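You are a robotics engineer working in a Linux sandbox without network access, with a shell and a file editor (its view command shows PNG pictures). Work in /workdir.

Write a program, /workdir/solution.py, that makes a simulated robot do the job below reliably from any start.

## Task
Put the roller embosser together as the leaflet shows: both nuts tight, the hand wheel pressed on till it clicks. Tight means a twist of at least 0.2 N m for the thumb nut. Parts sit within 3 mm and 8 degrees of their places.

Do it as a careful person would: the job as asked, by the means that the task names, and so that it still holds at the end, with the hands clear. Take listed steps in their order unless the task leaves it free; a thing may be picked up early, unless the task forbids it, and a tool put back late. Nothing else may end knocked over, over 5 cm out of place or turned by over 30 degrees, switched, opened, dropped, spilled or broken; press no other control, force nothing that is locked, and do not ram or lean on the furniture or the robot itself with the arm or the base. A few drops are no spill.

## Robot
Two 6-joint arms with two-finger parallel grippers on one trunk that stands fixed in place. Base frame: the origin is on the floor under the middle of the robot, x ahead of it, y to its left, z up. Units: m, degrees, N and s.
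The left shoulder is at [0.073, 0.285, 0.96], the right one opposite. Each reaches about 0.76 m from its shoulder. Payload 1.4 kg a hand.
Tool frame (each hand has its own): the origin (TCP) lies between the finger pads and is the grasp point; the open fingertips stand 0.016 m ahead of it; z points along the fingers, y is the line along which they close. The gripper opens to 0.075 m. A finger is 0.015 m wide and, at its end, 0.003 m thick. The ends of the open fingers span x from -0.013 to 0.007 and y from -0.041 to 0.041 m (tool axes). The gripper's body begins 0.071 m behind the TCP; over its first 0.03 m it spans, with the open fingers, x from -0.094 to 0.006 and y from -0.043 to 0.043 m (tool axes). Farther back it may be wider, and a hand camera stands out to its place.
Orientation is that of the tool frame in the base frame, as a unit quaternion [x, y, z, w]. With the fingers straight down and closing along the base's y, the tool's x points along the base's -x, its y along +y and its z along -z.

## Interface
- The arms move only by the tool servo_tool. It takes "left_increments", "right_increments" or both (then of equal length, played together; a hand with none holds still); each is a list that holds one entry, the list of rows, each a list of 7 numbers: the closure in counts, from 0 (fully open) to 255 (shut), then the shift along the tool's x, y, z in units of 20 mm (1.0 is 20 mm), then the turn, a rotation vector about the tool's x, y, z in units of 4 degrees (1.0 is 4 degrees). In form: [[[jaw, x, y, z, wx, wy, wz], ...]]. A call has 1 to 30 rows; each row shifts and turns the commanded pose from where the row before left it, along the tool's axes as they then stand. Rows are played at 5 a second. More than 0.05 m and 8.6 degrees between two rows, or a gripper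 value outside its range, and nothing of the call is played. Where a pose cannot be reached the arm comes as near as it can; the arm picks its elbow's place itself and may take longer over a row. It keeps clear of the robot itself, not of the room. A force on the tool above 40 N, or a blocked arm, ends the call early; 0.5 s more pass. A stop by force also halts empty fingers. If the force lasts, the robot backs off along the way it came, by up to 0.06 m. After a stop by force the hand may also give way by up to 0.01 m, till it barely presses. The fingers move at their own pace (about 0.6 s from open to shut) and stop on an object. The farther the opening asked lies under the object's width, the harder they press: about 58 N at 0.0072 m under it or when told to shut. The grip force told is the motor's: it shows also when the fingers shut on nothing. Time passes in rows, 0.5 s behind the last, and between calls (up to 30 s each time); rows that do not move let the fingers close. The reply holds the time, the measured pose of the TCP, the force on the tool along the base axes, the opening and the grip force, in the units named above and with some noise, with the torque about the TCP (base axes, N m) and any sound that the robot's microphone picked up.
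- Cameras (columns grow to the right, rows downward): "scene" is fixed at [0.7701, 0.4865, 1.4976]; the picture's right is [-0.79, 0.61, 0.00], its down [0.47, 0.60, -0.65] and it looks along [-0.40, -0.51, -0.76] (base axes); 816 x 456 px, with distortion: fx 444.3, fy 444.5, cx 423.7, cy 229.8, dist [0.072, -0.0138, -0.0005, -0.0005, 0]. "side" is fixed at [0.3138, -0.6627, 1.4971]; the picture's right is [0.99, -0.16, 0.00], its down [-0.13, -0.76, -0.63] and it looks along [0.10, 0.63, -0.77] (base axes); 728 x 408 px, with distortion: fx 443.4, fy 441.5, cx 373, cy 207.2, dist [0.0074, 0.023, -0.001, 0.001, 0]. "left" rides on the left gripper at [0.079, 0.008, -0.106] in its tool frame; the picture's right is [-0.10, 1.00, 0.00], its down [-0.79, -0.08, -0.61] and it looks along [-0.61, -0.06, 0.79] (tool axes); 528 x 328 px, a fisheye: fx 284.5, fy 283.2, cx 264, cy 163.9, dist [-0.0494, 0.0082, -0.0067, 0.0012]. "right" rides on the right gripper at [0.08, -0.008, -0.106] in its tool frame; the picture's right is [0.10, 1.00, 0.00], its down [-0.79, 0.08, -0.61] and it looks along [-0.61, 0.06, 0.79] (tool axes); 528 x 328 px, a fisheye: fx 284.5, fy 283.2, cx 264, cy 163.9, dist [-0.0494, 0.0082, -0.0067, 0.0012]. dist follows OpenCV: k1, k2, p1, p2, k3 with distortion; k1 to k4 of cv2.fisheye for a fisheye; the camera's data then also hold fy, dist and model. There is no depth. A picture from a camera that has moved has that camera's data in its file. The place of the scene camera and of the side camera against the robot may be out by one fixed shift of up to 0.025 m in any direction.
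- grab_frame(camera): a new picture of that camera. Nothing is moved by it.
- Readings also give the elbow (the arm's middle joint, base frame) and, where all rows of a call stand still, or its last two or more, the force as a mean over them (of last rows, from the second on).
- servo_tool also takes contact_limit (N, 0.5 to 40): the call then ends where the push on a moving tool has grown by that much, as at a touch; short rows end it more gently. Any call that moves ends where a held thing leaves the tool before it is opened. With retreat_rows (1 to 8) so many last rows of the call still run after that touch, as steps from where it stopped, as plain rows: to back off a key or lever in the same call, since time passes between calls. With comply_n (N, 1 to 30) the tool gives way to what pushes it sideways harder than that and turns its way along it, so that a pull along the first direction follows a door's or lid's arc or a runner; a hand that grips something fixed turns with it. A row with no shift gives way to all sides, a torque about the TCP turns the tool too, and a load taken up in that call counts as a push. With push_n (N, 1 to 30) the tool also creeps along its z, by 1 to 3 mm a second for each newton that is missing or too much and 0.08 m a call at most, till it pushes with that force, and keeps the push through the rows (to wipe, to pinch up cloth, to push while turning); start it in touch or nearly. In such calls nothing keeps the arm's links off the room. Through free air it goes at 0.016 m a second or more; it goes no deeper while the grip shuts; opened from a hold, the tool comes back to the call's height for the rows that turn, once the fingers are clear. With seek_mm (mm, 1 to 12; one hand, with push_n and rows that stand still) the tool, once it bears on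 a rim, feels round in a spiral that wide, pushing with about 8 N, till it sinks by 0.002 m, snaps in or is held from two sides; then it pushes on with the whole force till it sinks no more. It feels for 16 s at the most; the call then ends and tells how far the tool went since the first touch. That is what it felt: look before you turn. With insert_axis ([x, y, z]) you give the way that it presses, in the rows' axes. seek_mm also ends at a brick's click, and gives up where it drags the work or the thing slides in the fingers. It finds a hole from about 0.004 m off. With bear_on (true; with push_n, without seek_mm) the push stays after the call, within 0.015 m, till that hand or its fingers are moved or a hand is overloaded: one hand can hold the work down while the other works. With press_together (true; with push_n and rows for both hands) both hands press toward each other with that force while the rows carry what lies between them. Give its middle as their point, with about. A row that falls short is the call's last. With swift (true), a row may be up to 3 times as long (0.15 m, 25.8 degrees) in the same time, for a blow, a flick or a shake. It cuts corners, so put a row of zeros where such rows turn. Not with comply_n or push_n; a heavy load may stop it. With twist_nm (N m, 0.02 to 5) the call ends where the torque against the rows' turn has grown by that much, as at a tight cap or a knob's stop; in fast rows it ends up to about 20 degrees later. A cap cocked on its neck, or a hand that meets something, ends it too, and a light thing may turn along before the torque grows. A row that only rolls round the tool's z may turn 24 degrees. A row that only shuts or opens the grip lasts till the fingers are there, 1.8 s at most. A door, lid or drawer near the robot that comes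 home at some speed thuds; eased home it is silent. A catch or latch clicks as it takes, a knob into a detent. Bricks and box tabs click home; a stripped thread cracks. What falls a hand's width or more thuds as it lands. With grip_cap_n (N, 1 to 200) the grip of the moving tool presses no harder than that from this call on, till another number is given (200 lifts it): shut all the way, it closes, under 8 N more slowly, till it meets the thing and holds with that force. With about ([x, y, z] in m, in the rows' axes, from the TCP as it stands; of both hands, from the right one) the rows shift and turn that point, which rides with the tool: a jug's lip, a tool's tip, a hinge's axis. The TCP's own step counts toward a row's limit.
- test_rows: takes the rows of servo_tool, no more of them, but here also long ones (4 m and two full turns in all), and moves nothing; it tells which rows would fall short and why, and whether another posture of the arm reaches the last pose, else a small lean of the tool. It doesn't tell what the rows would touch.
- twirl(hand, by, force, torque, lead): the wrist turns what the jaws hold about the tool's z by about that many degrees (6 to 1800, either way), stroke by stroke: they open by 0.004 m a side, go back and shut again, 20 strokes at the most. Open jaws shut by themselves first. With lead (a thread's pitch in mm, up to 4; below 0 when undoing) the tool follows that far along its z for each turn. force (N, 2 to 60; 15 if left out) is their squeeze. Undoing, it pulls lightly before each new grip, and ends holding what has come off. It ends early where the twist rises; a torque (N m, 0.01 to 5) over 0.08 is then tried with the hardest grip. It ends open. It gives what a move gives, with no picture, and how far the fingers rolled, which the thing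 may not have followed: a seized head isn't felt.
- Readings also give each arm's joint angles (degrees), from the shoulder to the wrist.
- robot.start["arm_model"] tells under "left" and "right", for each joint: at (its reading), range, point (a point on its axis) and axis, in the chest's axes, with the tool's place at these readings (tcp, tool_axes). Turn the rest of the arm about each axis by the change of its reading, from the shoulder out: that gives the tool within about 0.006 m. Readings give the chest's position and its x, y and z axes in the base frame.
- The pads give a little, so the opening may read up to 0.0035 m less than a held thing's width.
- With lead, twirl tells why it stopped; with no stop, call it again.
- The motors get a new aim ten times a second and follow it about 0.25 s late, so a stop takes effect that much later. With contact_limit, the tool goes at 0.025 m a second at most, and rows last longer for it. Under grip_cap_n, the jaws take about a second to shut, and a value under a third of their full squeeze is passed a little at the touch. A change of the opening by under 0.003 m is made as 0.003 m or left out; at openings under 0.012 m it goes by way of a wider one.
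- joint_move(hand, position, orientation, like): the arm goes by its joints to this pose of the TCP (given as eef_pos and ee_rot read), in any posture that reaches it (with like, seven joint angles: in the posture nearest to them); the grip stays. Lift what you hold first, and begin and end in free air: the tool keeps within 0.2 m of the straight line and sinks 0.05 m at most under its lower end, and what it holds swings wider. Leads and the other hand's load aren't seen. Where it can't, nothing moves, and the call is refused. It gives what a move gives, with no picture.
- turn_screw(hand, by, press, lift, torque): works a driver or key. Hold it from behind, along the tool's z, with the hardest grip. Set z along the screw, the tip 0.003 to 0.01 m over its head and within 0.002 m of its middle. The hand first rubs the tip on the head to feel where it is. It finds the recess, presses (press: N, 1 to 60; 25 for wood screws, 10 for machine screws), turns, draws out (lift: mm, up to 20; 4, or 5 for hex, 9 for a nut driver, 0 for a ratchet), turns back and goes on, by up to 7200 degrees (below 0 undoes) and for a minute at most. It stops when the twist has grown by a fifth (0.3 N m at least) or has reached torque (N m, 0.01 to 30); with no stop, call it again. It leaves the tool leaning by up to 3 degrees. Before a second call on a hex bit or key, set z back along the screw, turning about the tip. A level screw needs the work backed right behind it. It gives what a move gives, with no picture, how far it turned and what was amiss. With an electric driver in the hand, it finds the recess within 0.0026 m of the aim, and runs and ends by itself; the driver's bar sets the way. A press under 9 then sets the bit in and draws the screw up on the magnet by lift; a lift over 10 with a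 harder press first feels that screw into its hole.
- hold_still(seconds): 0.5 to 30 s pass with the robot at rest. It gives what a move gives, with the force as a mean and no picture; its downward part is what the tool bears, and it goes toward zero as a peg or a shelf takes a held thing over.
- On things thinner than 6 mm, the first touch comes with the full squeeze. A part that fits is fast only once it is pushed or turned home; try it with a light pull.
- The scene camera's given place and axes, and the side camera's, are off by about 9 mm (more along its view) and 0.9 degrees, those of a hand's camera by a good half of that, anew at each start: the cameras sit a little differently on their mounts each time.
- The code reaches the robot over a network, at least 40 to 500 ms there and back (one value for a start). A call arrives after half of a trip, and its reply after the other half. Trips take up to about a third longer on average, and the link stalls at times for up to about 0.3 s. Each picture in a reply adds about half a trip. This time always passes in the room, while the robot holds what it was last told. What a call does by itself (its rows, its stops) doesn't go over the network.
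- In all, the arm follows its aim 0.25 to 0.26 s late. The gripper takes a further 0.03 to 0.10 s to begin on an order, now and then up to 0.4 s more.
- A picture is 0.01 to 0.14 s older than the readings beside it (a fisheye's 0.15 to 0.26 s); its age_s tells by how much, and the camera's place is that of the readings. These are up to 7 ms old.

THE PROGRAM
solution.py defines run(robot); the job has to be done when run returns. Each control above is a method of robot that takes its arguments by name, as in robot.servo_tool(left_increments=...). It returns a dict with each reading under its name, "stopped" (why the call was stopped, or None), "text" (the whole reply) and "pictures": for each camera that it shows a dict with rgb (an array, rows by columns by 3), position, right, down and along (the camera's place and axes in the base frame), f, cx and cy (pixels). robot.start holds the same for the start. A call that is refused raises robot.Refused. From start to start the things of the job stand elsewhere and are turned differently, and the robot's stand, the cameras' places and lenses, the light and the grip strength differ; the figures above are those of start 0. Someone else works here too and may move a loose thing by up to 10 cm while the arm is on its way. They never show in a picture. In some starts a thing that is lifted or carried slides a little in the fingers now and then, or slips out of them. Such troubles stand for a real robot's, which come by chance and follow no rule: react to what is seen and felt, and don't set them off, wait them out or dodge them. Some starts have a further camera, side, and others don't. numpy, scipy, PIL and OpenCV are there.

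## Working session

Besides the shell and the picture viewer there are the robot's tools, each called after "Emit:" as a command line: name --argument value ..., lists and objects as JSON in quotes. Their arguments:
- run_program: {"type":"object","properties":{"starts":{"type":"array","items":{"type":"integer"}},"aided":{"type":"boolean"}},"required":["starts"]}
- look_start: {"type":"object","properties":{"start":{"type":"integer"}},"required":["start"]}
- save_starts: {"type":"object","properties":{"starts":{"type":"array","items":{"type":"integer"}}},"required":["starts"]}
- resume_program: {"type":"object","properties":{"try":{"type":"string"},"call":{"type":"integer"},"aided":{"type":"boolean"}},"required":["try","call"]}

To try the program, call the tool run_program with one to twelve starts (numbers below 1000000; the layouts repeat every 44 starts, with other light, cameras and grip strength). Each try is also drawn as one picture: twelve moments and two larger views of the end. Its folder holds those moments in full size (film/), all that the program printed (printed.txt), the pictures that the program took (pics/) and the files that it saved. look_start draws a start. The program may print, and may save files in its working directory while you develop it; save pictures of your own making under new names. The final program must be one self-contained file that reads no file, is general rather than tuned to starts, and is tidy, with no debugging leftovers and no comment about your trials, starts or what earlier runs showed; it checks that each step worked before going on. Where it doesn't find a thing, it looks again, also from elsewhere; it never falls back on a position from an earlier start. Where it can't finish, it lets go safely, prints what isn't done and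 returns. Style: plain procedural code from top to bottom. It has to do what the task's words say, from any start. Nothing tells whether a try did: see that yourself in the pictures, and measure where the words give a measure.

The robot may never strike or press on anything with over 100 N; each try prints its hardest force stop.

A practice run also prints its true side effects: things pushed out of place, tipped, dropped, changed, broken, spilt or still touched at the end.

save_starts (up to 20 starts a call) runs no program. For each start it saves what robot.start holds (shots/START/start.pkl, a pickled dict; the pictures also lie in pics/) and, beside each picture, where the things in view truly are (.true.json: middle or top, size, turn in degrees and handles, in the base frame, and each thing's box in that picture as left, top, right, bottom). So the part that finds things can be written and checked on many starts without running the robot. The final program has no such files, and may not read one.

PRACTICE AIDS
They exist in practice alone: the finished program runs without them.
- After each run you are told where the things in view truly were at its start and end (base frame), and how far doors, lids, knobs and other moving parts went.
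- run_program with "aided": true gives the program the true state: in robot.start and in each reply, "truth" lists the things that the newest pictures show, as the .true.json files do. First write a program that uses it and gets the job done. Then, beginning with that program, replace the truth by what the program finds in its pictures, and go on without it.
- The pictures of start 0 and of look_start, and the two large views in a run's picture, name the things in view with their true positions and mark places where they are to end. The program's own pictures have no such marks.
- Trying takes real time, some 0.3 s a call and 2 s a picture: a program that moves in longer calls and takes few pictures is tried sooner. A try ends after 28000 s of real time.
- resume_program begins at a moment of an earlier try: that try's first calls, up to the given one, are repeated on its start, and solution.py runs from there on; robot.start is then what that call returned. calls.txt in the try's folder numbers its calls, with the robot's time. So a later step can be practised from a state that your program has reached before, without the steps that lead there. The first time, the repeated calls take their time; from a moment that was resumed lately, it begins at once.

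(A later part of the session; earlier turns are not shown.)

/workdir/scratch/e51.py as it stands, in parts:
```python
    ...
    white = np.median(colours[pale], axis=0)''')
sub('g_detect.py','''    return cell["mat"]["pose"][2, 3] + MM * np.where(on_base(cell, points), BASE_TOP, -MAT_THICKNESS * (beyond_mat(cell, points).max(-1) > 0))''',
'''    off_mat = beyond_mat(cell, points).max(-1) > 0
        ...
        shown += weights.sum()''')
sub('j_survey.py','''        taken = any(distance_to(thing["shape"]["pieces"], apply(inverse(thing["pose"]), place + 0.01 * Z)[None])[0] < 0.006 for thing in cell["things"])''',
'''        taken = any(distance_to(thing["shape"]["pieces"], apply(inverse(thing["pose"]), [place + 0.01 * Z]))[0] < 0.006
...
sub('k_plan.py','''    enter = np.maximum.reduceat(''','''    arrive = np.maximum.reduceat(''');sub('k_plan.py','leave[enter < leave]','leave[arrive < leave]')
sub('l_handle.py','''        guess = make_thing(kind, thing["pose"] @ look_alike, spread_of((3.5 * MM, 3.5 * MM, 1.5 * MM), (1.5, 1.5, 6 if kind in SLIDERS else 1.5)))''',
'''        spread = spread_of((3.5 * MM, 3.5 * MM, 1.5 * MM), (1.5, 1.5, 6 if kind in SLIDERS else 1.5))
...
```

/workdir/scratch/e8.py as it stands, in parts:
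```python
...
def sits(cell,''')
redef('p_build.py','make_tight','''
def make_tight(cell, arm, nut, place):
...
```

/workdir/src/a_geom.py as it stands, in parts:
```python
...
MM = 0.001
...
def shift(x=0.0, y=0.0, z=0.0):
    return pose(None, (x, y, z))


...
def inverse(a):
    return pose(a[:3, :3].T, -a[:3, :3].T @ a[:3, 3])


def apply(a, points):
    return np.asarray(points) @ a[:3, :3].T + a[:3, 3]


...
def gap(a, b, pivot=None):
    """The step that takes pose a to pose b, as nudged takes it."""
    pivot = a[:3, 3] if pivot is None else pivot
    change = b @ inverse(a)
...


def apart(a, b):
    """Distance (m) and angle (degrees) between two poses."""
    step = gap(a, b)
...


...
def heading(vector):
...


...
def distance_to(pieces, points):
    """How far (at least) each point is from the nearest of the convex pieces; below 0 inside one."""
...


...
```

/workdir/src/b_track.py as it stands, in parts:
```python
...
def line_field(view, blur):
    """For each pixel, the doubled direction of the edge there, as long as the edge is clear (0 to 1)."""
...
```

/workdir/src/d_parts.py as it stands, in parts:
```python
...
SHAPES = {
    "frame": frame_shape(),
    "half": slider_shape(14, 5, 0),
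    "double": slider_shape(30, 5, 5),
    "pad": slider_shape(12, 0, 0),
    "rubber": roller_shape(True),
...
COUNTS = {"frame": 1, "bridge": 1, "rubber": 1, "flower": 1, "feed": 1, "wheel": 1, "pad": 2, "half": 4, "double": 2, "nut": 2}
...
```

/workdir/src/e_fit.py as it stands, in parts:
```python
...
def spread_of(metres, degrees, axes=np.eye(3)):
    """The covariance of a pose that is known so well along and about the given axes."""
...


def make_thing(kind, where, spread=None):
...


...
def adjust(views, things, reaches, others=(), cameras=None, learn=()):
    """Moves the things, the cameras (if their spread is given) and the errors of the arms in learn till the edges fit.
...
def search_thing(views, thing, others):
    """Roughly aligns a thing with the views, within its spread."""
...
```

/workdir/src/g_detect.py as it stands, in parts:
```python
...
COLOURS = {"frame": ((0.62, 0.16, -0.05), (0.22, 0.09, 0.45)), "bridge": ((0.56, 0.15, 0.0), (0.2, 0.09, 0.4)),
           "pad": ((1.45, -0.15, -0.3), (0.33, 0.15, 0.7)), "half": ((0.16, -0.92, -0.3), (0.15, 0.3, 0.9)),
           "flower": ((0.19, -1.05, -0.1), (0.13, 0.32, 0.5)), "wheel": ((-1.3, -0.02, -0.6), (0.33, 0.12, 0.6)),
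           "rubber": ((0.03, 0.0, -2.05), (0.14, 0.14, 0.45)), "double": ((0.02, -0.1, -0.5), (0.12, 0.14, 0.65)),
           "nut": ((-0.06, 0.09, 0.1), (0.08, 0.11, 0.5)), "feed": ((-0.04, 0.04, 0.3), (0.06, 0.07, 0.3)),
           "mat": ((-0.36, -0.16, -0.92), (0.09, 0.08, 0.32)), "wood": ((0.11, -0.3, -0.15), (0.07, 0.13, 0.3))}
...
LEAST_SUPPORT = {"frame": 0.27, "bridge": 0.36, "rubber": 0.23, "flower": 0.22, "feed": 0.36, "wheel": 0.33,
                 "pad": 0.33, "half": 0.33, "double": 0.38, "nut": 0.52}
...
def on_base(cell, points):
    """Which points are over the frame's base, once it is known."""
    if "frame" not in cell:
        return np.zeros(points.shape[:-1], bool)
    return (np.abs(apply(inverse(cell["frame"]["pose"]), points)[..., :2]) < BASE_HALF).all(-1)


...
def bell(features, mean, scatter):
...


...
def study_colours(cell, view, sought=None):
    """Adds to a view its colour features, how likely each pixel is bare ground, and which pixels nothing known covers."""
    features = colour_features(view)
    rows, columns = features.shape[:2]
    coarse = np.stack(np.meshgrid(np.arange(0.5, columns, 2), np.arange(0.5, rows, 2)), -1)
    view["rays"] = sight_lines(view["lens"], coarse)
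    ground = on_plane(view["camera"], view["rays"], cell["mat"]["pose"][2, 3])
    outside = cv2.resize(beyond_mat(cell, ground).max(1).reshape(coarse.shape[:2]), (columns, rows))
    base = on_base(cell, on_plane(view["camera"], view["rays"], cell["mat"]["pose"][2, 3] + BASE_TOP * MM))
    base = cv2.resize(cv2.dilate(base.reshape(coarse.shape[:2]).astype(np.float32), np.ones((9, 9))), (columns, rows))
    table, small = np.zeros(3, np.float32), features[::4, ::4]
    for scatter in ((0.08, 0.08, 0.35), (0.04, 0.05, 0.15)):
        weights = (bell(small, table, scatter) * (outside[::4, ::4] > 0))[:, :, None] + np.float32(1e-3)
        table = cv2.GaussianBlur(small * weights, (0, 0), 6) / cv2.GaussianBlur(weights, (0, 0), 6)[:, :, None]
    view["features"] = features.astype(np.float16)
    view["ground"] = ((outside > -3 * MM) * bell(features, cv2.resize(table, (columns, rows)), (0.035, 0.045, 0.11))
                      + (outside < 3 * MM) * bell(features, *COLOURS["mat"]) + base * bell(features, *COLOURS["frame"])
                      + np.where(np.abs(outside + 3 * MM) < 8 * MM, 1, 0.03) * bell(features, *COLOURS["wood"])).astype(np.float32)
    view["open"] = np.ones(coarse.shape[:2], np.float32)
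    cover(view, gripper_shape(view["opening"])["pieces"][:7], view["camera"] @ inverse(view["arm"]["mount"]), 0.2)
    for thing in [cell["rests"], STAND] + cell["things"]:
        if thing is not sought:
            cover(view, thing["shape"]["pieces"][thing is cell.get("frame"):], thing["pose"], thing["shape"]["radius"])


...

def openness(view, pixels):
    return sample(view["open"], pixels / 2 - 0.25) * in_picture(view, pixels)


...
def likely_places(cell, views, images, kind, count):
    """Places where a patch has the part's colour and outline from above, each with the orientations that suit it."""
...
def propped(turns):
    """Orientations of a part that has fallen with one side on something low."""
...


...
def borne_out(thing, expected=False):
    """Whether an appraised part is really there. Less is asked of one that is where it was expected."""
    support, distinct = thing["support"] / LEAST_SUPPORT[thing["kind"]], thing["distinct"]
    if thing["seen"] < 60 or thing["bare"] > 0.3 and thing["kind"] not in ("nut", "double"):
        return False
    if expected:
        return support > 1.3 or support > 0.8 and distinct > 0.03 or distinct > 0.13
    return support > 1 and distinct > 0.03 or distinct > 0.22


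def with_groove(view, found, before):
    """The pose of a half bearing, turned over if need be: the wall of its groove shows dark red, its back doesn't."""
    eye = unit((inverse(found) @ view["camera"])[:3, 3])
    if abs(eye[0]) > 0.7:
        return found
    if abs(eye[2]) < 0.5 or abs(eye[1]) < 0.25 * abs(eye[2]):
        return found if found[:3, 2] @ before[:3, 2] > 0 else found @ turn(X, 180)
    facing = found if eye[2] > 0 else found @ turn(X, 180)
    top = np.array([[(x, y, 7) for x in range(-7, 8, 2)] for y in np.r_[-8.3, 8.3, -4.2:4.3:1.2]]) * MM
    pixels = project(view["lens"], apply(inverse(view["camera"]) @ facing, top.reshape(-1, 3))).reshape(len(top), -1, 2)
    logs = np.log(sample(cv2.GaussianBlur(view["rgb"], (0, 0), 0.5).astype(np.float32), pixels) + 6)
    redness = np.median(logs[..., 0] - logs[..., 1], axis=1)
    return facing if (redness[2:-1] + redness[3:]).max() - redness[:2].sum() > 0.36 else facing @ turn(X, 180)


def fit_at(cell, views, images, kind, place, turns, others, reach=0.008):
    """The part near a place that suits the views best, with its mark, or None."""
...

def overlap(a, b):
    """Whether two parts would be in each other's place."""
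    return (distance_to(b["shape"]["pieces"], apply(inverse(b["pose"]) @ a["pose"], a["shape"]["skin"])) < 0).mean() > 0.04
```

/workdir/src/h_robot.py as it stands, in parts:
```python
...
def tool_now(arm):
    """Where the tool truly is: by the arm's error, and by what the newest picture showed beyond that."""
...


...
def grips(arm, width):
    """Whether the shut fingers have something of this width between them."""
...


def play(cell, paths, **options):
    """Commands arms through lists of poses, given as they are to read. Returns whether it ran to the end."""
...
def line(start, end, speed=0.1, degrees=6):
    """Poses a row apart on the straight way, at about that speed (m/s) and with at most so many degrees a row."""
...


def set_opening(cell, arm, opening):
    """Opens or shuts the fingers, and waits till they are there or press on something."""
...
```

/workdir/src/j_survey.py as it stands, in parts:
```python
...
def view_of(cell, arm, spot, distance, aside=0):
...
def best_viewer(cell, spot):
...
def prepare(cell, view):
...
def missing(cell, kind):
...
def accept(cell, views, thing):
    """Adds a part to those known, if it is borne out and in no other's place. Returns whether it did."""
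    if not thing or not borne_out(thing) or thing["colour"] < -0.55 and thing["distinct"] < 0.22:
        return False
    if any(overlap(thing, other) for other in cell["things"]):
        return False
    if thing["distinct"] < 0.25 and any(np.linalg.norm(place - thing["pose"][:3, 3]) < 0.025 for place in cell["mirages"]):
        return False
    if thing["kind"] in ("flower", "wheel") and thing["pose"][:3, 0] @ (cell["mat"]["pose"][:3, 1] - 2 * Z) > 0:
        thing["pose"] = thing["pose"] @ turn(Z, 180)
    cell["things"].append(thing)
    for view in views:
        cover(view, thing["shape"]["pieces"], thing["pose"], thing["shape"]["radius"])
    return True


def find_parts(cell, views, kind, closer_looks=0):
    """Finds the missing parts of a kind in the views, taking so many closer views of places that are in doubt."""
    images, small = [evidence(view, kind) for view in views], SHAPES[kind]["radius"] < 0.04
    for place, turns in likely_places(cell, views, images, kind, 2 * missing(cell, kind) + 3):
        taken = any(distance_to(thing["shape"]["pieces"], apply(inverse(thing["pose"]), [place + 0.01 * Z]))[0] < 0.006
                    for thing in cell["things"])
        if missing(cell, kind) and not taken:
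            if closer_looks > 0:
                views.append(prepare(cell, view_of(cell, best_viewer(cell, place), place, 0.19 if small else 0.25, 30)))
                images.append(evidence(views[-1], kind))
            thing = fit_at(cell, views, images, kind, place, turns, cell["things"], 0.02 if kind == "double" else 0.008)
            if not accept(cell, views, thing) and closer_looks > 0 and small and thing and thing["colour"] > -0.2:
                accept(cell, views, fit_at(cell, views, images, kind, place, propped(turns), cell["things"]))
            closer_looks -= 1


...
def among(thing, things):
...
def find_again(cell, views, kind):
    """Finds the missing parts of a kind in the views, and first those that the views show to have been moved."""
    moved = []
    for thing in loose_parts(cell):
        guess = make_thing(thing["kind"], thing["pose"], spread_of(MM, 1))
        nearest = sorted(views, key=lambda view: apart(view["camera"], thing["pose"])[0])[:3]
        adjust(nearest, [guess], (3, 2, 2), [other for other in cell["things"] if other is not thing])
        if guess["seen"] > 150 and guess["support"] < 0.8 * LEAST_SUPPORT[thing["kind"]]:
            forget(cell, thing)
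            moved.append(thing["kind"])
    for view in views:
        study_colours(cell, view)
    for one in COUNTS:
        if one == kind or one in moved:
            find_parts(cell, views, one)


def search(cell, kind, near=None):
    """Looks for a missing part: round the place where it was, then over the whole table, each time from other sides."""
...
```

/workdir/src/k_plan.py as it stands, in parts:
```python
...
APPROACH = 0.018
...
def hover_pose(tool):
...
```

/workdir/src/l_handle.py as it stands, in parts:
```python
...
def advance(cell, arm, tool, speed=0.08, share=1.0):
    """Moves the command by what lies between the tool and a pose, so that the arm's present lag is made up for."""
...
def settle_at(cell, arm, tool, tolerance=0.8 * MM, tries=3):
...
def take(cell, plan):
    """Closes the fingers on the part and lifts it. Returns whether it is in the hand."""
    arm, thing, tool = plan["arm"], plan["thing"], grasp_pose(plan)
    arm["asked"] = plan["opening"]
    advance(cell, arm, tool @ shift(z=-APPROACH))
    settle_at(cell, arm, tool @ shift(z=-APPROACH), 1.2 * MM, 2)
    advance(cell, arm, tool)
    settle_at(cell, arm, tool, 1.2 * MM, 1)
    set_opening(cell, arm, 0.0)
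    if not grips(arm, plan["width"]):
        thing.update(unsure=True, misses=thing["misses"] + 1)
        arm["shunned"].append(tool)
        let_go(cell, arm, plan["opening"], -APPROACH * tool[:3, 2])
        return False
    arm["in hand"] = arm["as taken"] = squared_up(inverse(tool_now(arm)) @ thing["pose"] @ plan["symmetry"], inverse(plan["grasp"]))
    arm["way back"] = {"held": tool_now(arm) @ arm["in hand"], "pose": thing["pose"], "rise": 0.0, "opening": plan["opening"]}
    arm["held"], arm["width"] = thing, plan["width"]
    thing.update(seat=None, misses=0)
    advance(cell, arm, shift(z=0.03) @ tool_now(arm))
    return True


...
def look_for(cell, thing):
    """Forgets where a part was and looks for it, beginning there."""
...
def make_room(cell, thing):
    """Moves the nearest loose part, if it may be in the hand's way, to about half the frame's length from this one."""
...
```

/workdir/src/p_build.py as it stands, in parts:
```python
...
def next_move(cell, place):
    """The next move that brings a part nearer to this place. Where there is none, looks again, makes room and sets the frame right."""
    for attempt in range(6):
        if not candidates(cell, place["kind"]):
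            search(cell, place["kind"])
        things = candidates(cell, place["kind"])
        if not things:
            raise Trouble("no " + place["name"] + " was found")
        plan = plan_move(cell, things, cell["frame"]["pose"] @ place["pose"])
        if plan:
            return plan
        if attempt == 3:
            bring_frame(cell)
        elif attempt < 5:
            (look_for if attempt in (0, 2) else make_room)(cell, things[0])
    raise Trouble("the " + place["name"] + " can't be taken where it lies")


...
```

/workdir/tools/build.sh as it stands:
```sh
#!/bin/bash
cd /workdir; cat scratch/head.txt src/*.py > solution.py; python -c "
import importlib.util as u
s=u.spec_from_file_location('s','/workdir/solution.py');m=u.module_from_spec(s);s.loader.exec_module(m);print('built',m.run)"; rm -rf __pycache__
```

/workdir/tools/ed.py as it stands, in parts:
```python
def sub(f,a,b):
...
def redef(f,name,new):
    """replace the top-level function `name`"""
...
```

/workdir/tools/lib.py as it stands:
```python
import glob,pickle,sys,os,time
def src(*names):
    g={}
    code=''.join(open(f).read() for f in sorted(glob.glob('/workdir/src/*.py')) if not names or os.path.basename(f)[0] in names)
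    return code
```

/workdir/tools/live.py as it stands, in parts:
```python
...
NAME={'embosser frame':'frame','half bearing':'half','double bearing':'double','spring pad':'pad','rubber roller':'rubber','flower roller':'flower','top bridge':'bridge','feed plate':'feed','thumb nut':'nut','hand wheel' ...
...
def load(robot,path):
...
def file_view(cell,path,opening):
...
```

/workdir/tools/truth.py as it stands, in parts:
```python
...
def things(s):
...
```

```bash
cd /workdir; export OMP_NUM_THREADS=1 OPENBLAS_NUM_THREADS=1; cp -r src scratch/src_bak10; cat tools/ed.py; python - <<'EOF'
import sys; sys.path[:0]=['tools']
from ed import *
sub('g_detect.py','''    """Which points are over the frame's base, once it is known."""
    if "frame" not in cell:
''','''    """Which points are over the frame's base, as long as its place is known."""
    if not among(cell.get("frame"), cell["things"]):
''')
sub('g_detect.py','''STUB = ''','''PALE = ("double", "nut")
STUB = ''')
sub('g_detect.py','''    view["features"] = features.astype(np.float16)
''','''    view["features"], view["off mat"] = features.astype(np.float16), outside > 5 * MM
''')
sub('g_detect.py','''def openness(view, pixels):''','''def edge_evidence(view, kind):
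    """The same for a pale part beside the mat, which may show against the table top only by its edges."""
    uncovered = cv2.resize(cv2.erode(view["open"], np.ones((3, 3))), view["ground"].shape[::-1]) > 0.99
    edges = np.linalg.norm(line_field(view, 0.8), axis=2) * (view["off mat"] & uncovered)
    filled = cv2.morphologyEx(edges, cv2.MORPH_CLOSE, cv2.getStructuringElement(cv2.MORPH_ELLIPSE, (15, 15)))
    return (4 * filled - 0.4).clip(0, 2) * (bell(view["features"].astype(np.float32), *COLOURS[kind]) > 1) - 1


def openness(view, pixels):''')
sub('g_detect.py','''thing["kind"] not in ("nut", "double"):''','''thing["kind"] not in PALE:''')
sub('g_detect.py','''def with_groove(''','''def convincing(thing):
    """Whether an appraised part is there though none was known to be. Colour says little about a pale one."""
    off_colour = thing["colour"] < -0.55
    if thing["kind"] in PALE:
        return thing["support"] + thing["distinct"] > LEAST_SUPPORT[thing["kind"]] + (0.22 if off_colour else 0.125)
    return borne_out(thing) and (thing["distinct"] > 0.22 or not off_colour)


def with_groove(''')
redef('g_detect.py','overlap','''def overlap(a, b):
    """The share of a part's surface that would be inside another part."""
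    return (distance_to(b["shape"]["pieces"], apply(inverse(b["pose"]) @ a["pose"], a["shape"]["skin"])) < 0).mean()
''')
sub('j_survey.py','''    if not thing or not borne_out(thing) or thing["colour"] < -0.55 and thing["distinct"] < 0.22:
        return False
    if any(overlap(thing, other) for other in cell["things"]):
        return False
    if thing["distinct"] < 0.25 and any(np.linalg.norm(place - thing["pose"][:3, 3]) < 0.025 for place in cell["mirages"]):
        return False
''','''    if not thing or thing["seen"] < 150 or not convincing(thing):
        return False
    beyond_doubt = thing["distinct"] * min(thing["seen"] / 300, 1) > 0.25
    if any(overlap(thing, other) > (0.2 if beyond_doubt else 0.04) for other in cell["things"]):
        return False
    if not beyond_doubt and any(np.linalg.norm(place - thing["pose"][:3, 3]) < 0.025 for place in cell["mirages"]):
        return False
''')
redef('j_survey.py','find_parts','''def follow_clue(cell, views, kind, clue, closer_looks):
    """Tries the likely places for the missing parts of a kind, taking closer views of so many of them."""
    images, small = [clue(view, kind) for view in views], SHAPES[kind]["radius"] < 0.04
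    for place, turns in likely_places(cell, views, images, kind, 2 * missing(cell, kind) + 3 + closer_looks):
        taken = any(distance_to(thing["shape"]["pieces"], apply(inverse(thing["pose"]), [place + 0.01 * Z]))[0] < 0.004
                    for thing in cell["things"])
        if missing(cell, kind) and not taken:
            if closer_looks > 0:
                views.append(prepare(cell, view_of(cell, best_viewer(cell, place), place, 0.19 if small else 0.25, 30)))
                images.append(clue(views[-1], kind))
            thing = fit_at(cell, views, images, kind, place, turns, cell["things"], 0.02 if kind == "double" else 0.008)
            if not accept(cell, views, thing) and closer_looks > 0 and small and thing and thing["colour"] > -0.2:
                accept(cell, views, fit_at(cell, views, images, kind, place, propped(turns), cell["things"]))
            closer_looks -= 1


def find_parts(cell, views, kind, closer_looks=0):
    """Finds the missing parts of a kind in the views: by their colour and, if they are pale, by their edges."""
    for clue in (evidence, edge_evidence) if kind in PALE else (evidence,):
        if missing(cell, kind):
            follow_clue(cell, views, kind, clue, closer_looks)
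''')
sub('j_survey.py','''        guess = make_thing(thing["kind"], thing["pose"], spread_of(MM, 1))
        nearest = sorted(views, key=lambda view: apart(view["camera"], thing["pose"])[0])[:3]
        adjust(nearest, [guess], (3, 2, 2), [other for other in cell["things"] if other is not thing])
        if guess["seen"] > 150 and guess["support"] < 0.8 * LEAST_SUPPORT[thing["kind"]]:
''','''        nearest = sorted(views, key=lambda view: apart(view["camera"], thing["pose"])[0])[:3]
        others = [other for other in cell["things"] if other is not thing]
        kept = make_thing(thing["kind"], thing["pose"], spread_of(MM, 1))
        pushed = make_thing(thing["kind"], thing["pose"], spread_of((4 * MM, 4 * MM, 0.5 * MM), (0.5, 0.5, 5)))
        search_thing(nearest, pushed, others)
        for guess in (kept, pushed):
            adjust(nearest, [guess], (3, 2, 2), others)
        if pushed["seen"] > 150 and pushed["support"] > max(kept["support"] + 0.08, LEAST_SUPPORT[thing["kind"]]):
            thing["pose"] = pushed["pose"]
        elif kept["seen"] > 150 and kept["support"] < 0.8 * LEAST_SUPPORT[thing["kind"]]:
''')
sub('l_handle.py','''    advance(cell, arm, tool @ shift(z=-APPROACH))
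''','''    settle_at(cell, arm, hover_pose(tool), 8 * MM, 1)
    advance(cell, arm, tool @ shift(z=-APPROACH))
''')
sub('l_handle.py','''    set_opening(cell, arm, 0.0)
    if not grips(arm, plan["width"]):
        thing.update''','''    held_up = (inverse(tool) @ tool_now(arm))[2, 3] < -8 * MM
    if not held_up:
        set_opening(cell, arm, 0.0)
    if held_up or not grips(arm, plan["width"]):
        thing.update''')
sub('p_build.py','''        elif attempt < 5:
            (look_for if attempt in (0, 2) else make_room)(cell, things[0])
''','''        elif attempt in (0, 2):
            cell["mirages"].append(things[0]["pose"][:3, 3])
            look_for(cell, things[0])
        elif attempt < 5:
            make_room(cell, things[0])
''')
EOF
python tools/lint.py
```

```text
def sub(f,a,b):
    f='/workdir/src/'+f if '/' not in f else f
    s=open(f).read(); assert s.count(a)==1,(f,a,s.count(a)); open(f,'w').write(s.replace(a,b))
def redef(f,name,new):
    """replace the top-level function `name`"""
    import re
    f='/workdir/src/'+f if '/' not in f else f
    s=open(f).read(); m=re.search(r'^def '+name+r'\(.*?(?=\n\n\n|\Z)',s,re.S|re.M); assert m,name
    end='\n' if m.end()==len(s) else ''
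    open(f,'w').write(s[:m.start()]+new.strip('\n')+end+s[m.end():])
unused top ['run']
twice set()
patch unused  undefined {'boxes'} shadows 
strings once ['nij,nj->ni', 'position', 'ni,nij->nj', 'swift', 'feed plate', 'hand wheel', ' did not go in', '_grip_width', '_increments', 'point', 'thumb nut', 'vi,gij,vj->vg', 'Stopped:', 'Not done:', 'down', 'along', 'ij', 'text', 'snap', 'click', '_eef_pos', 'ZY', 'spring pad', 'top bridge', ' was found', 'ZYX', 'left the tool', 'arm_model', 'chest position', 'no ', ', ', '_finger_force', '_wrist_torque', '_ee_rot', 'double bearing', 'flower roller', 'rubber roller']
lines 2781 longest 140 >140: 0
```

```bash
cd /workdir; export OMP_NUM_THREADS=1 OPENBLAS_NUM_THREADS=1; python - <<'EOF'
import sys,glob,re,numpy as np; sys.path[:0]=['tools']
from ed import *
sub('l_handle.py','''    settle_at(cell, arm, hover_pose(tool), 8 * MM, 1)
''','')
sub('l_handle.py','''    advance(cell, arm, tool)
    settle_at(cell, arm, tool, 1.2 * MM, 1)
    held_up = (inverse(tool) @ tool_now(arm))[2, 3] < -8 * MM
    if not held_up:
        set_opening(cell, arm, 0.0)
''','''    above = arm["aim"]
    advance(cell, arm, tool)
    settle_at(cell, arm, tool, 1.2 * MM, 1)
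    held_up = (inverse(tool) @ tool_now(arm))[2, 3] < -8 * MM
    if held_up:
        play(cell, [(arm, line(arm["aim"], above))])
    else:
        set_opening(cell, arm, 0.0)
''')
Z=[]
for f in glob.glob('runs/04[0-4]_start*/log.txt'):
    k=None
    for l in open(f):
        if 'PLAN' in l: k=l.split()[2]
        m=re.search(r'take True w \S+ \[(.*)\]',l)
        if m: v=np.array(m.group(1).split(),float);Z.append((v[2],v[0],k,f[5:17]))
z=np.array([a[0] for a in Z]);print(len(z),np.percentile(z,[0,1,10,50,90,99,100]));print(sorted(Z)[-8:])
EOF
```

```text
592 [-4.     -2.8127 -1.583  -0.405   0.74    2.3225  7.28  ]
[(np.float64(2.22), np.float64(0.47), 'feed', '040_start648'), (np.float64(2.3), np.float64(0.82), 'half', '044_start933'), (np.float64(2.55), np.float64(-0.78), 'feed', '040_start648'), (np.float64(2.71), np.float64(19.82), 'bridge', '041_start704'), (np.float64(3.41), np.float64(1.11), 'feed', '040_start652'), (np.float64(3.78), np.float64(0.91), 'feed', '044_start936'), (np.float64(3.89), np.float64(0.16), 'double', '044_start934'), (np.float64(7.28), np.float64(3.54), 'feed', '041_start704')]
```

```bash
cd /workdir; export OMP_NUM_THREADS=1 OPENBLAS_NUM_THREADS=1; cat > scratch/s3.py <<'EOF'
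# replays find_again on a run's pictures. usage: s3.py RUN pkl kind from to [noframe]
import sys,glob,os; sys.path[:0]=['/workdir/tools']
import live
from live import *
live.log=lambda *a:None;L=live.__dict__
run,pk,kind=sys.argv[1:4];a,b=map(int,sys.argv[4:6])
cell=load(None,f'runs/{run}/{pk}.pkl');views=[]
if len(sys.argv)>6:
    print('frame was',cell['frame']['pose'][:3,3]*1000,heading(cell['frame']['pose'][:3,0]))
    cell['things']=[t for t in cell['things'] if not(t is cell['frame'] or t['seat'])]
    cell['frame']['pose']=shift(.05,.05)@cell['frame']['pose']
for f in sorted(glob.glob(f'runs/{run}/pics/*.png')):
    n=os.path.basename(f)[:-4]
    if n.endswith(('left','right')) and a<=int(n.split('_')[0])<=b: views.append(prepare(cell,file_view(cell,f[:-4],.014)))
f0=L['accept']
def acc(cell,views,t):
    r=f0(cell,views,t)
    if t: print('  ',t['kind'],r,'at %s head %.0f sup %.2f dist %.2f bare %.2f col %.2f seen %.0f'%((t['pose'][:3,3]*1000).round(),heading(t['pose'][:3,0]),t['support'],t['distinct'],t['bare'],t['colour'],t['seen']))
    return r
L['accept']=acc
before=[(t,t['pose']) for t in cell['things']]
print(len(views),'views; missing',missing(cell,kind));find_again(cell,views,kind);print('missing',[k for k in COUNTS if missing(cell,k)])
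for t,p in before:
    if not among(t,cell['things']): print('forgot',t['kind'])
    elif t['pose'] is not p: print('pushed',t['kind'],gap(p,t['pose'])*U)
EOF
python scratch/s3.py 044_start924 search137 double 160 192; python scratch/s3.py 044_start934 search458 nut 508 510; python scratch/s3.py 044_start934 search458 nut 508 533; ls runs/044_start942/pics/*.png | xargs -n1 basename | tr '\n' ' ' | cut -c1-900;  python scratch/s3.py 044_start942 search36 frame 46 49
```

```text
12 views; missing 1
   double False at [326.  56. 747.] head -7 sup 0.25 dist 0.08 bare 0.38 col -0.09 seen 891
   double False at [334.  35. 769.] head -46 sup 0.19 dist -0.04 bare 0.25 col -0.53 seen 584
   double False at [ 467. -397.  756.] head 71 sup 0.33 dist 0.02 bare 0.67 col -0.19 seen 719
   double False at [ 672. -282.  753.] head 117 sup 0.39 dist 0.04 bare 0.81 col 0.84 seen 865
   double True at [ 663. -287.  758.] head 109 sup 0.47 dist 0.09 bare 0.78 col 0.83 seen 868
missing []
pushed pad [ 2.46 -0.2   0.37  0.17 -0.26  0.73]
pushed nut [ 4.16 -0.17  0.06 -0.23 -0.02 -1.54]
2 views; missing 1
   nut True at [ 611. -123.  752.] head 1 sup 0.86 dist 0.63 bare 0.06 col 0.12 seen 265
missing []
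pushed feed [ 2.74  0.88 -0.22 -0.28 -0.13 -4.01]
12 views; missing 1
   nut True at [ 611. -123.  752.] head 1 sup 0.67 dist 0.46 bare 0.04 col 0.13 seen 398
missing []
pushed feed [ 2.74  0.66 -0.38  0.23 -0.2  -3.58]
000_left.png 000_right.png 000_scene.png 000_side.png 002_left.png 003_right.png 006_left.png 008_left.png 010_left.png 013_left.png 017_right.png 019_right.png 021_right.png 024_right.png 026_right.png 028_right.png 032_left.png 044_left.png 046_left.png 048_left.png 051_left.png 053_left.png 055_left.png 058_left.png 062_right.png 064_right.png 066_right.png 069_right.png 071_right.png 073_right.png 077_left.png 079_left.png 082_left.png 084_left.png 087_left.png 089_left.png 092_left.png 094_left.png 096_left.png 098_left.png 102_right.png 104_right.png 107_right.png 109_right.png 111_right.png 113_right.png 117_left.png 119_left.png 121_left.png 124_left.png 126_left.png 128_left.png 131_left.png 133_left.png 135_left.png 137_left.png 141_right.png 143_right.png 145_right.png 147_right.png 150_right.png 152_right.png 156_left.png 158_left.png 160_left.png 162_left.png 
2 views; missing 1
   frame True at [400. 104. 746.] head -101 sup 0.53 dist 0.39 bare 0.00 col 0.86 seen 3808
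missing []
```

```bash
cd /workdir; export OMP_NUM_THREADS=1 OPENBLAS_NUM_THREADS=1; python scratch/s3.py 044_start934 search458 frame 508 533 noframe; python scratch/s3.py 044_start924 search137 frame 160 192 noframe; cat > scratch/r6.py <<'EOF'
# false fits of pale parts when one more is sought than there is
import sys,glob,os; sys.path[:0]=['/workdir/tools']
import live
from live import *
live.log=lambda *a:None;L=live.__dict__
f0=L['accept'];rows=[]
def acc(cell,views,t):
    r=f0(cell,views,t)
    if t and (r or t['support']+t['distinct']>LEAST_SUPPORT[t['kind']]+.03):
        e=min(np.linalg.norm(t['pose'][:3,3]-u['centre']) for u in T if NAME.get(u['name'])==t['kind'])
        print(d[5:],name,t['kind'],r,'on mat %s err %.0f sup %.2f dist %.2f bare %.2f col %.2f seen %.0f'%((apply(inverse(cell['mat']['pose']),t['pose'][:3,3])*1000).round(),e*1000,t['support'],t['distinct'],t['bare'],t['colour'],t['seen']),flush=True)
    return r
L['accept']=acc
for d in sys.argv[1:]:
    cell=load(None,d+'/surveyed.pkl');T=pickle.load(open(sorted(glob.glob(d+'/*.view'))[0],'rb'))['truth']
    fs=[f[:-4] for f in sorted(glob.glob(d+'/pics/*.png')) if f.endswith(('left.png','right.png'))][:14]
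    views=[prepare(cell,file_view(cell,f,.075 if '000_' in f else .0145)) for f in fs];things=list(cell['things'])
    for kind in PALE:
        COUNTS[kind]=3
        for name in('evidence','edge_evidence'):
            cell['things']=list(things);follow_clue(cell,views,kind,L[name],0)
        COUNTS[kind]=2
EOF
(python scratch/r6.py $(sed -n '1~2p' scratch/surveys.txt) > scratch/r6a.txt 2>&1 & python scratch/r6.py $(sed -n '2~2p' scratch/surveys.txt) > scratch/r6b.txt 2>&1; wait); cat scratch/r6a.txt scratch/r6b.txt
```

```text
frame was [433.09  38.96 746.92] 121.07196638168388
12 views; missing 1
   frame False at [433.  38. 747.] head 121 sup 0.27 dist 0.14 bare 0.00 col 0.11 seen 4769
   frame False at [476.  12. 747.] head -116 sup 0.05 dist 0.01 bare 0.31 col -0.12 seen 4979
   frame False at [394.  64. 747.] head -131 sup 0.05 dist 0.00 bare 0.14 col -0.11 seen 4254
   frame False at [480.  59. 747.] head 113 sup 0.09 dist 0.01 bare 0.31 col -0.19 seen 5056
   frame False at [368.   3. 738.] head -55 sup 0.10 dist 0.01 bare 0.13 col -0.33 seen 5700
missing ['frame', 'bridge', 'rubber', 'flower', 'pad', 'half', 'double', 'nut']
pushed feed [ 2.7   0.32 -0.59  0.07 -0.13 -3.75]
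frame was [409.73 -22.32 746.76] 119.87280491497319
12 views; missing 1
   frame True at [409. -23. 747.] head 120 sup 0.44 dist 0.25 bare 0.00 col 0.30 seen 5064
missing ['rubber', 'half', 'double']
pushed pad [ 2.57 -0.13  0.08  0.16 -0.11  0.74]
pushed nut [ 4.13 -0.15  0.26 -0.27  0.04 -2.69]
036_start104 evidence double True on mat [-165.  -54.   11.] err 3 sup 0.47 dist 0.25 bare 0.44 col -0.35 seen 930
036_start104 edge_evidence double False on mat [-206. -600.    1.] err 417 sup 0.28 dist 0.17 bare 0.00 col -0.64 seen 326
036_start176 edge_evidence double False on mat [-132. -414.    6.] err 4 sup 0.59 dist 0.31 bare 0.34 col -0.06 seen 737
036_start270 evidence double False on mat [-185.  -24.    0.] err 1 sup 0.61 dist 0.16 bare 0.24 col -0.00 seen 473
036_start374 edge_evidence double False on mat [-114. -391.    4.] err 213 sup 0.30 dist 0.13 bare 0.90 col -0.76 seen 772
036_start374 edge_evidence double False on mat [ 117. -390.    4.] err 27 sup 0.34 dist 0.16 bare 0.85 col -0.61 seen 889
036_start569 evidence double False on mat [ -47. -391.    4.] err 97 sup 0.38 dist 0.05 bare 0.68 col -0.31 seen 961
039_start582 evidence nut False on mat [ 156. -265.    2.] err 113 sup 0.55 dist 0.10 bare 0.57 col -0.68 seen 260
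039_start584 evidence double False on mat [-138.  -27.   15.] err 5 sup 0.44 dist 0.15 bare 0.21 col -0.01 seen 413
039_start590 edge_evidence double True on mat [-161.  331.    5.] err 239 sup 0.36 dist 0.16 bare 0.86 col -0.05 seen 461
039_start593 edge_evidence double False on mat [ 91. 392.   0.] err 450 sup 0.28 dist 0.13 bare 0.83 col -0.56 seen 654
040_start621 edge_evidence nut True on mat [ 132. -414.   -4.] err 2 sup 0.67 dist 0.46 bare 0.53 col 0.85 seen 349
040_start624 evidence double False on mat [ -28. -393.    8.] err 122 sup 0.40 dist 0.15 bare 0.46 col -0.16 seen 949
040_start624 evidence double False on mat [-161. -204.    5.] err 15 sup 0.41 dist 0.07 bare 0.34 col 0.08 seen 730
040_start624 edge_evidence double True on mat [-167. -216.   11.] err 1 sup 0.54 dist 0.28 bare 0.38 col 0.45 seen 603
040_start647 edge_evidence nut False on mat [172.  56.   2.] err 379 sup 0.50 dist 0.08 bare 0.26 col 0.89 seen 73
040_start647 edge_evidence nut False on mat [173.   6.   2.] err 335 sup 0.53 dist 0.03 bare 0.25 col 0.63 seen 163
040_start652 edge_evidence nut True on mat [178.  52.   4.] err 412 sup 0.52 dist 0.15 bare 0.55 col 0.97 seen 206
040_start654 evidence double False on mat [  90. -411.    6.] err 2 sup 0.67 dist 0.42 bare 0.48 col 0.00 seen 643
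040_start654 evidence double False on mat [  90. -411.    6.] err 2 sup 0.63 dist 0.37 bare 0.50 col 0.00 seen 776
040_start654 evidence double False on mat [-203. -375.    7.] err 294 sup 0.39 dist 0.09 bare 0.00 col 0.66 seen 190
040_start654 edge_evidence double False on mat [-127. -390.    4.] err 217 sup 0.32 dist 0.15 bare 0.93 col -0.64 seen 873
040_start654 evidence nut False on mat [-193. -381.    4.] err 100 sup 0.57 dist 0.37 bare 0.01 col 0.23 seen 112
041_start708 edge_evidence double False on mat [ -76. -391.    4.] err 29 sup 0.42 dist 0.05 bare 0.71 col -0.35 seen 657
041_start708 edge_evidence double False on mat [   5. -391.    4.] err 108 sup 0.33 dist 0.10 bare 0.87 col -0.61 seen 935
041_start723 evidence double False on mat [ -81. -391.    4.] err 18 sup 0.49 dist 0.12 bare 0.43 col 0.06 seen 610
041_start723 evidence double False on mat [ -85. -396.    4.] err 14 sup 0.39 dist 0.04 bare 0.28 col 0.13 seen 609
041_start732 edge_evidence nut False on mat [-185.   -3.    4.] err 426 sup 0.43 dist 0.16 bare 0.65 col 0.63 seen 296
044_start924 edge_evidence double True on mat [ 165. -282.   11.] err 6 sup 0.61 dist 0.24 bare 0.79 col 0.81 seen 865
044_start924 edge_evidence double False on mat [ 166. -281.   11.] err 5 sup 0.54 dist 0.10 bare 0.85 col 0.17 seen 496
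044_start924 edge_evidence double False on mat [-132. -413.    6.] err 4 sup 0.61 dist 0.36 bare 0.52 col -0.01 seen 610
044_start929 evidence double False on mat [ -31. -397.    5.] err 10 sup 0.40 dist 0.04 bare 0.44 col 0.04 seen 820
044_start929 evidence nut False on mat [-193. -199.    4.] err 270 sup 0.37 dist 0.20 bare 0.00 col -0.53 seen 275
044_start929 edge_evidence nut True on mat [ 130. -411.   -1.] err 5 sup 0.42 dist 0.26 bare 0.49 col 0.95 seen 365
044_start932 evidence double False on mat [ -29. -390.    4.] err 121 sup 0.45 dist 0.15 bare 0.56 col -0.21 seen 887
044_start932 evidence double False on mat [-176. -208.    0.] err 16 sup 0.50 dist 0.21 bare 0.57 col 0.02 seen 179
044_start932 edge_evidence double False on mat [-175. -250.    1.] err 37 sup 0.37 dist 0.06 bare 0.89 col -0.02 seen 267
044_start934 evidence nut False on mat [-35.  55.  25.] err 309 sup 0.39 dist 0.17 bare 0.20 col 0.06 seen 92
044_start936 evidence double False on mat [-139.  -27.   15.] err 4 sup 0.50 dist 0.37 bare 0.35 col 0.00 seen 527
036_start248 evidence double False on mat [-174.  -39.    0.] err 299 sup 0.31 dist 0.12 bare 0.60 col -0.47 seen 861
036_start248 edge_evidence nut False on mat [-185.   -1.    4.] err 428 sup 0.44 dist 0.19 bare 0.65 col 0.62 seen 302
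036_start322 evidence double False on mat [  39. -403.    0.] err 3 sup 0.54 dist 0.20 bare 0.38 col 0.00 seen 429
036_start86 evidence double False on mat [ -24. -391.    5.] err 109 sup 0.38 dist 0.06 bare 0.53 col -0.25 seen 938
036_start86 evidence double False on mat [ -25. -395.    7.] err 109 sup 0.35 dist 0.07 bare 0.36 col -0.11 seen 778
039_start581 evidence double False on mat [-162. -165.    5.] err 18 sup 0.39 dist 0.09 bare 0.43 col -0.39 seen 718
039_start581 evidence double False on mat [-162. -164.    4.] err 18 sup 0.42 dist 0.14 bare 0.50 col -0.26 seen 684
039_start581 edge_evidence double False on mat [ 192. -157.   13.] err 373 sup 0.37 dist 0.07 bare 0.23 col 0.55 seen 616
039_start583 evidence double True on mat [-161. -135.    7.] err 2 sup 0.42 dist 0.17 bare 0.32 col -0.19 seen 845
039_start591 edge_evidence double True on mat [ -81. -407.    6.] err 2 sup 0.53 dist 0.30 bare 0.51 col -0.07 seen 561
039_start597 evidence double False on mat [-146.  -66.   15.] err 2 sup 0.37 dist 0.17 bare 0.19 col 0.00 seen 448
039_start599 edge_evidence double False on mat [-162.  343.    6.] err 496 sup 0.43 dist 0.02 bare 0.80 col -0.18 seen 126
039_start599 edge_evidence nut False on mat [-160.   27.    4.] err 280 sup 0.41 dist 0.19 bare 0.24 col -0.17 seen 122
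040_start623 edge_evidence double False on mat [ 91. 392.   0.] err 432 sup 0.31 dist 0.11 bare 0.78 col -0.57 seen 567
040_start646 evidence double False on mat [ -95. -391.    4.] err 22 sup 0.43 dist 0.03 bare 0.33 col 0.20 seen 813
040_start646 evidence double False on mat [-190.  538.    0.] err 691 sup 0.32 dist 0.12 bare 0.23 col 0.00 seen 448
040_start646 evidence double False on mat [-121. -390.    4.] err 43 sup 0.38 dist 0.03 bare 0.32 col -0.06 seen 778
040_start646 edge_evidence nut False on mat [-185.  448.    4.] err 792 sup 0.47 dist 0.15 bare 0.34 col 0.90 seen 183
040_start648 edge_evidence double False on mat [   3. -392.    4.] err 23 sup 0.34 dist 0.12 bare 0.60 col -0.46 seen 813
040_start653 edge_evidence nut True on mat [ 101. -414.   -4.] err 2 sup 0.73 dist 0.51 bare 0.42 col 0.91 seen 366
040_start656 edge_evidence double False on mat [-180.  222.    7.] err 405 sup 0.31 dist 0.12 bare 0.05 col 0.03 seen 589
040_start656 evidence nut False on mat [-175.  284.    4.] err 591 sup 0.54 dist 0.24 bare 0.08 col -0.34 seen 134
040_start656 evidence nut False on mat [-175.  276.    4.] err 583 sup 0.56 dist 0.17 bare 0.06 col -0.35 seen 136
041_start722 edge_evidence double False on mat [  77. -434.    6.] err 2 sup 0.61 dist 0.31 bare 0.45 col -0.02 seen 559
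041_start724 evidence double True on mat [ 159. -147.   11.] err 4 sup 0.44 dist 0.21 bare 0.55 col -0.27 seen 741
041_start731 edge_evidence double False on mat [-103. -393.    7.] err 153 sup 0.31 dist 0.13 bare 0.74 col -0.44 seen 529
044_start926 evidence double False on mat [-135. -417.    6.] err 3 sup 0.54 dist 0.31 bare 0.47 col 0.06 seen 562
044_start931 evidence double False on mat [   1. -391.    4.] err 91 sup 0.39 dist 0.06 bare 0.50 col -0.26 seen 982
044_start933 evidence double False on mat [-179. -162.    6.] err 2 sup 0.63 dist 0.39 bare 0.22 col 0.00 seen 523
044_start935 evidence double False on mat [-162. -125.    4.] err 10 sup 0.38 dist 0.09 bare 0.45 col -0.14 seen 770
044_start942 evidence double False on mat [  77. -434.    6.] err 3 sup 0.58 dist 0.29 bare 0.65 col 0.00 seen 639
```

```bash
cd /workdir; export OMP_NUM_THREADS=1 OPENBLAS_NUM_THREADS=1; python - <<'EOF'
import sys; sys.path[:0]=['tools']
from ed import *
sub('g_detect.py','''    return borne_out(thing) and (thing["distinct"] > 0.22 or not off_colour)''','''    return borne_out(thing, thing["kind"] == "frame") and (thing["distinct"] > 0.22 or not off_colour)''')
EOF
(python scratch/r1.py scratch/r_new0.pkl runs/036_start420 runs/036_start469 runs/039_start591 runs/040_start621 runs/040_start624 runs/040_start650 runs/040_start653 runs/036_start104 runs/039_start583 > scratch/r1a.txt 2>&1 &  python scratch/r1.py scratch/r_new1.pkl runs/040_start656 runs/041_start704 runs/041_start724 runs/041_start723 runs/044_start924 runs/044_start929 runs/039_start590 runs/040_start652 runs/044_start932 > scratch/r1b.txt 2>&1; wait); cat scratch/r1a.txt scratch/r1b.txt; python scratch/s3.py 044_start934 search458 frame 508 533 noframe | head -4; sed -n 1,200p scratch/smoke.py | head -20; cat scratch/sol_stub.py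 scratch/sol_drop.py
```

```text
runs/036_start469 missing ['half'] false []
runs/040_start621 missing ['nut'] false []
runs/040_start650 missing [] false [('double', [380.0, -3.0, 763.0])]
frame was [433.09  38.96 746.92] 121.07196638168388
12 views; missing 1
   frame True at [433.  38. 747.] head 121 sup 0.27 dist 0.14 bare 0.00 col 0.11 seen 4769
missing ['bridge', 'rubber', 'flower', 'pad', 'half', 'double', 'nut']
# runs the program's logic against a kinematic fake; vision results are forced. usage: smoke.py layout failure_rate seed
import sys,os; sys.path[:0]=['/workdir/tools']
os.makedirs('/tmp/smoke'+sys.argv[3],exist_ok=True);os.chdir('/tmp/smoke'+sys.argv[3])
import live
from live import *
import off,random
s,P,seed=int(sys.argv[1]),float(sys.argv[2]),int(sys.argv[3]);random.seed(seed)
cell=off.truth_cell(s);st=cell['robot'].start;L=live.__dict__
for a in cell['arms']: a['white']=np.array([200.,200,200])
for t in cell['things']: t['support']=.5
bad=lambda w=1: random.random()<P*w
class Fake:
    Refused=RuntimeError;start=st
    def __init__(s): s.p={a['hand']:a['read'] for a in cell['arms']};s.w={'left':.075,'right':.075};s.t=0;s.n=0
    def rep(s,stopped=None,text=''):
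        r=dict(text=text,stopped=stopped,time_s=s.t)
        for h,p in s.p.items(): r.update({h+'_eef_pos':p[:3,3],h+'_ee_rot':Rotation.from_matrix(p[:3,:3]).as_quat(),h+'_grip_width':s.w[h],h+'_finger_force':50,h+'_wrist_force':[0,0,0],h+'_wrist_torque':[0,0,.4]})
        return r
    def servo_tool(s,**k):
        stop=None
import sys; sys.path.insert(0,'/workdir/tools')
from live import *
import sys; sys.path.insert(0,'/workdir/tools')
from live import *
DROP.update(half=.2,double=.3,pad=.3,rubber=.5,flower=.5,bridge=.6,nut=.4,feed=.6,wheel=.7)
```

```bash
cd /workdir; export OMP_NUM_THREADS=1 OPENBLAS_NUM_THREADS=1; (timeout 500 python scratch/smoke.py 3 0.15 1 2>&1 | tail -4 & timeout 500 python scratch/smoke.py 11 0.1 2 2>&1 | tail -4; wait); python - <<'EOF'
import glob,collections
c=collections.defaultdict(list)
for d in sorted(glob.glob('runs/0*_start*')):
    r,s=d[5:].split('_start')
    if int(r)>=36: c[int(s)%44].append(int(r))
print(sorted((len(c[l]),max(c[l]+[0]),l) for l in range(44)))
EOF
```

```text
[363]        lag [-0.  0. -0.  0.  0. -0.] F [0, 0, 0] T [0, 0, 0.4] w 0.066 
[363] PRESSED True t=315
[364] END t=320 cpu 13

[387]        lag [ 0.  0.  0.  0. -0. -0.] F [0, 0, 0] T [0, 0, 0.4] w 0.066 
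[387] PRESSED True t=323
[388] END t=328 cpu 18

[(1, 39, 21), (1, 39, 25), (1, 40, 30), (1, 40, 31), (1, 40, 32), (1, 40, 34), (1, 40, 35), (1, 40, 36), (1, 40, 37), (1, 40, 38), (1, 40, 40), (1, 43, 1), (1, 43, 3), (1, 43, 13), (1, 43, 17), (1, 43, 23), (1, 43, 39), (1, 43, 43), (2, 41, 6), (2, 41, 15), (2, 41, 19), (2, 41, 20), (2, 41, 26), (2, 41, 27), (2, 41, 28), (2, 41, 29), (2, 43, 14), (2, 43, 16), (2, 43, 22), (2, 43, 24), (2, 43, 33), (2, 44, 5), (2, 44, 7), (2, 44, 8), (2, 44, 9), (2, 44, 10), (2, 44, 11), (2, 44, 12), (2, 44, 42), (3, 42, 4), (3, 44, 2), (3, 44, 41), (4, 44, 0), (4, 44, 18)]
```

```bash
cd /workdir; tools/build.sh; cp solution.py scratch/solution_045.py; cp scratch/sol_stub.py solution.py
```

```text
built <function run at 0x7fd626566c00>
```

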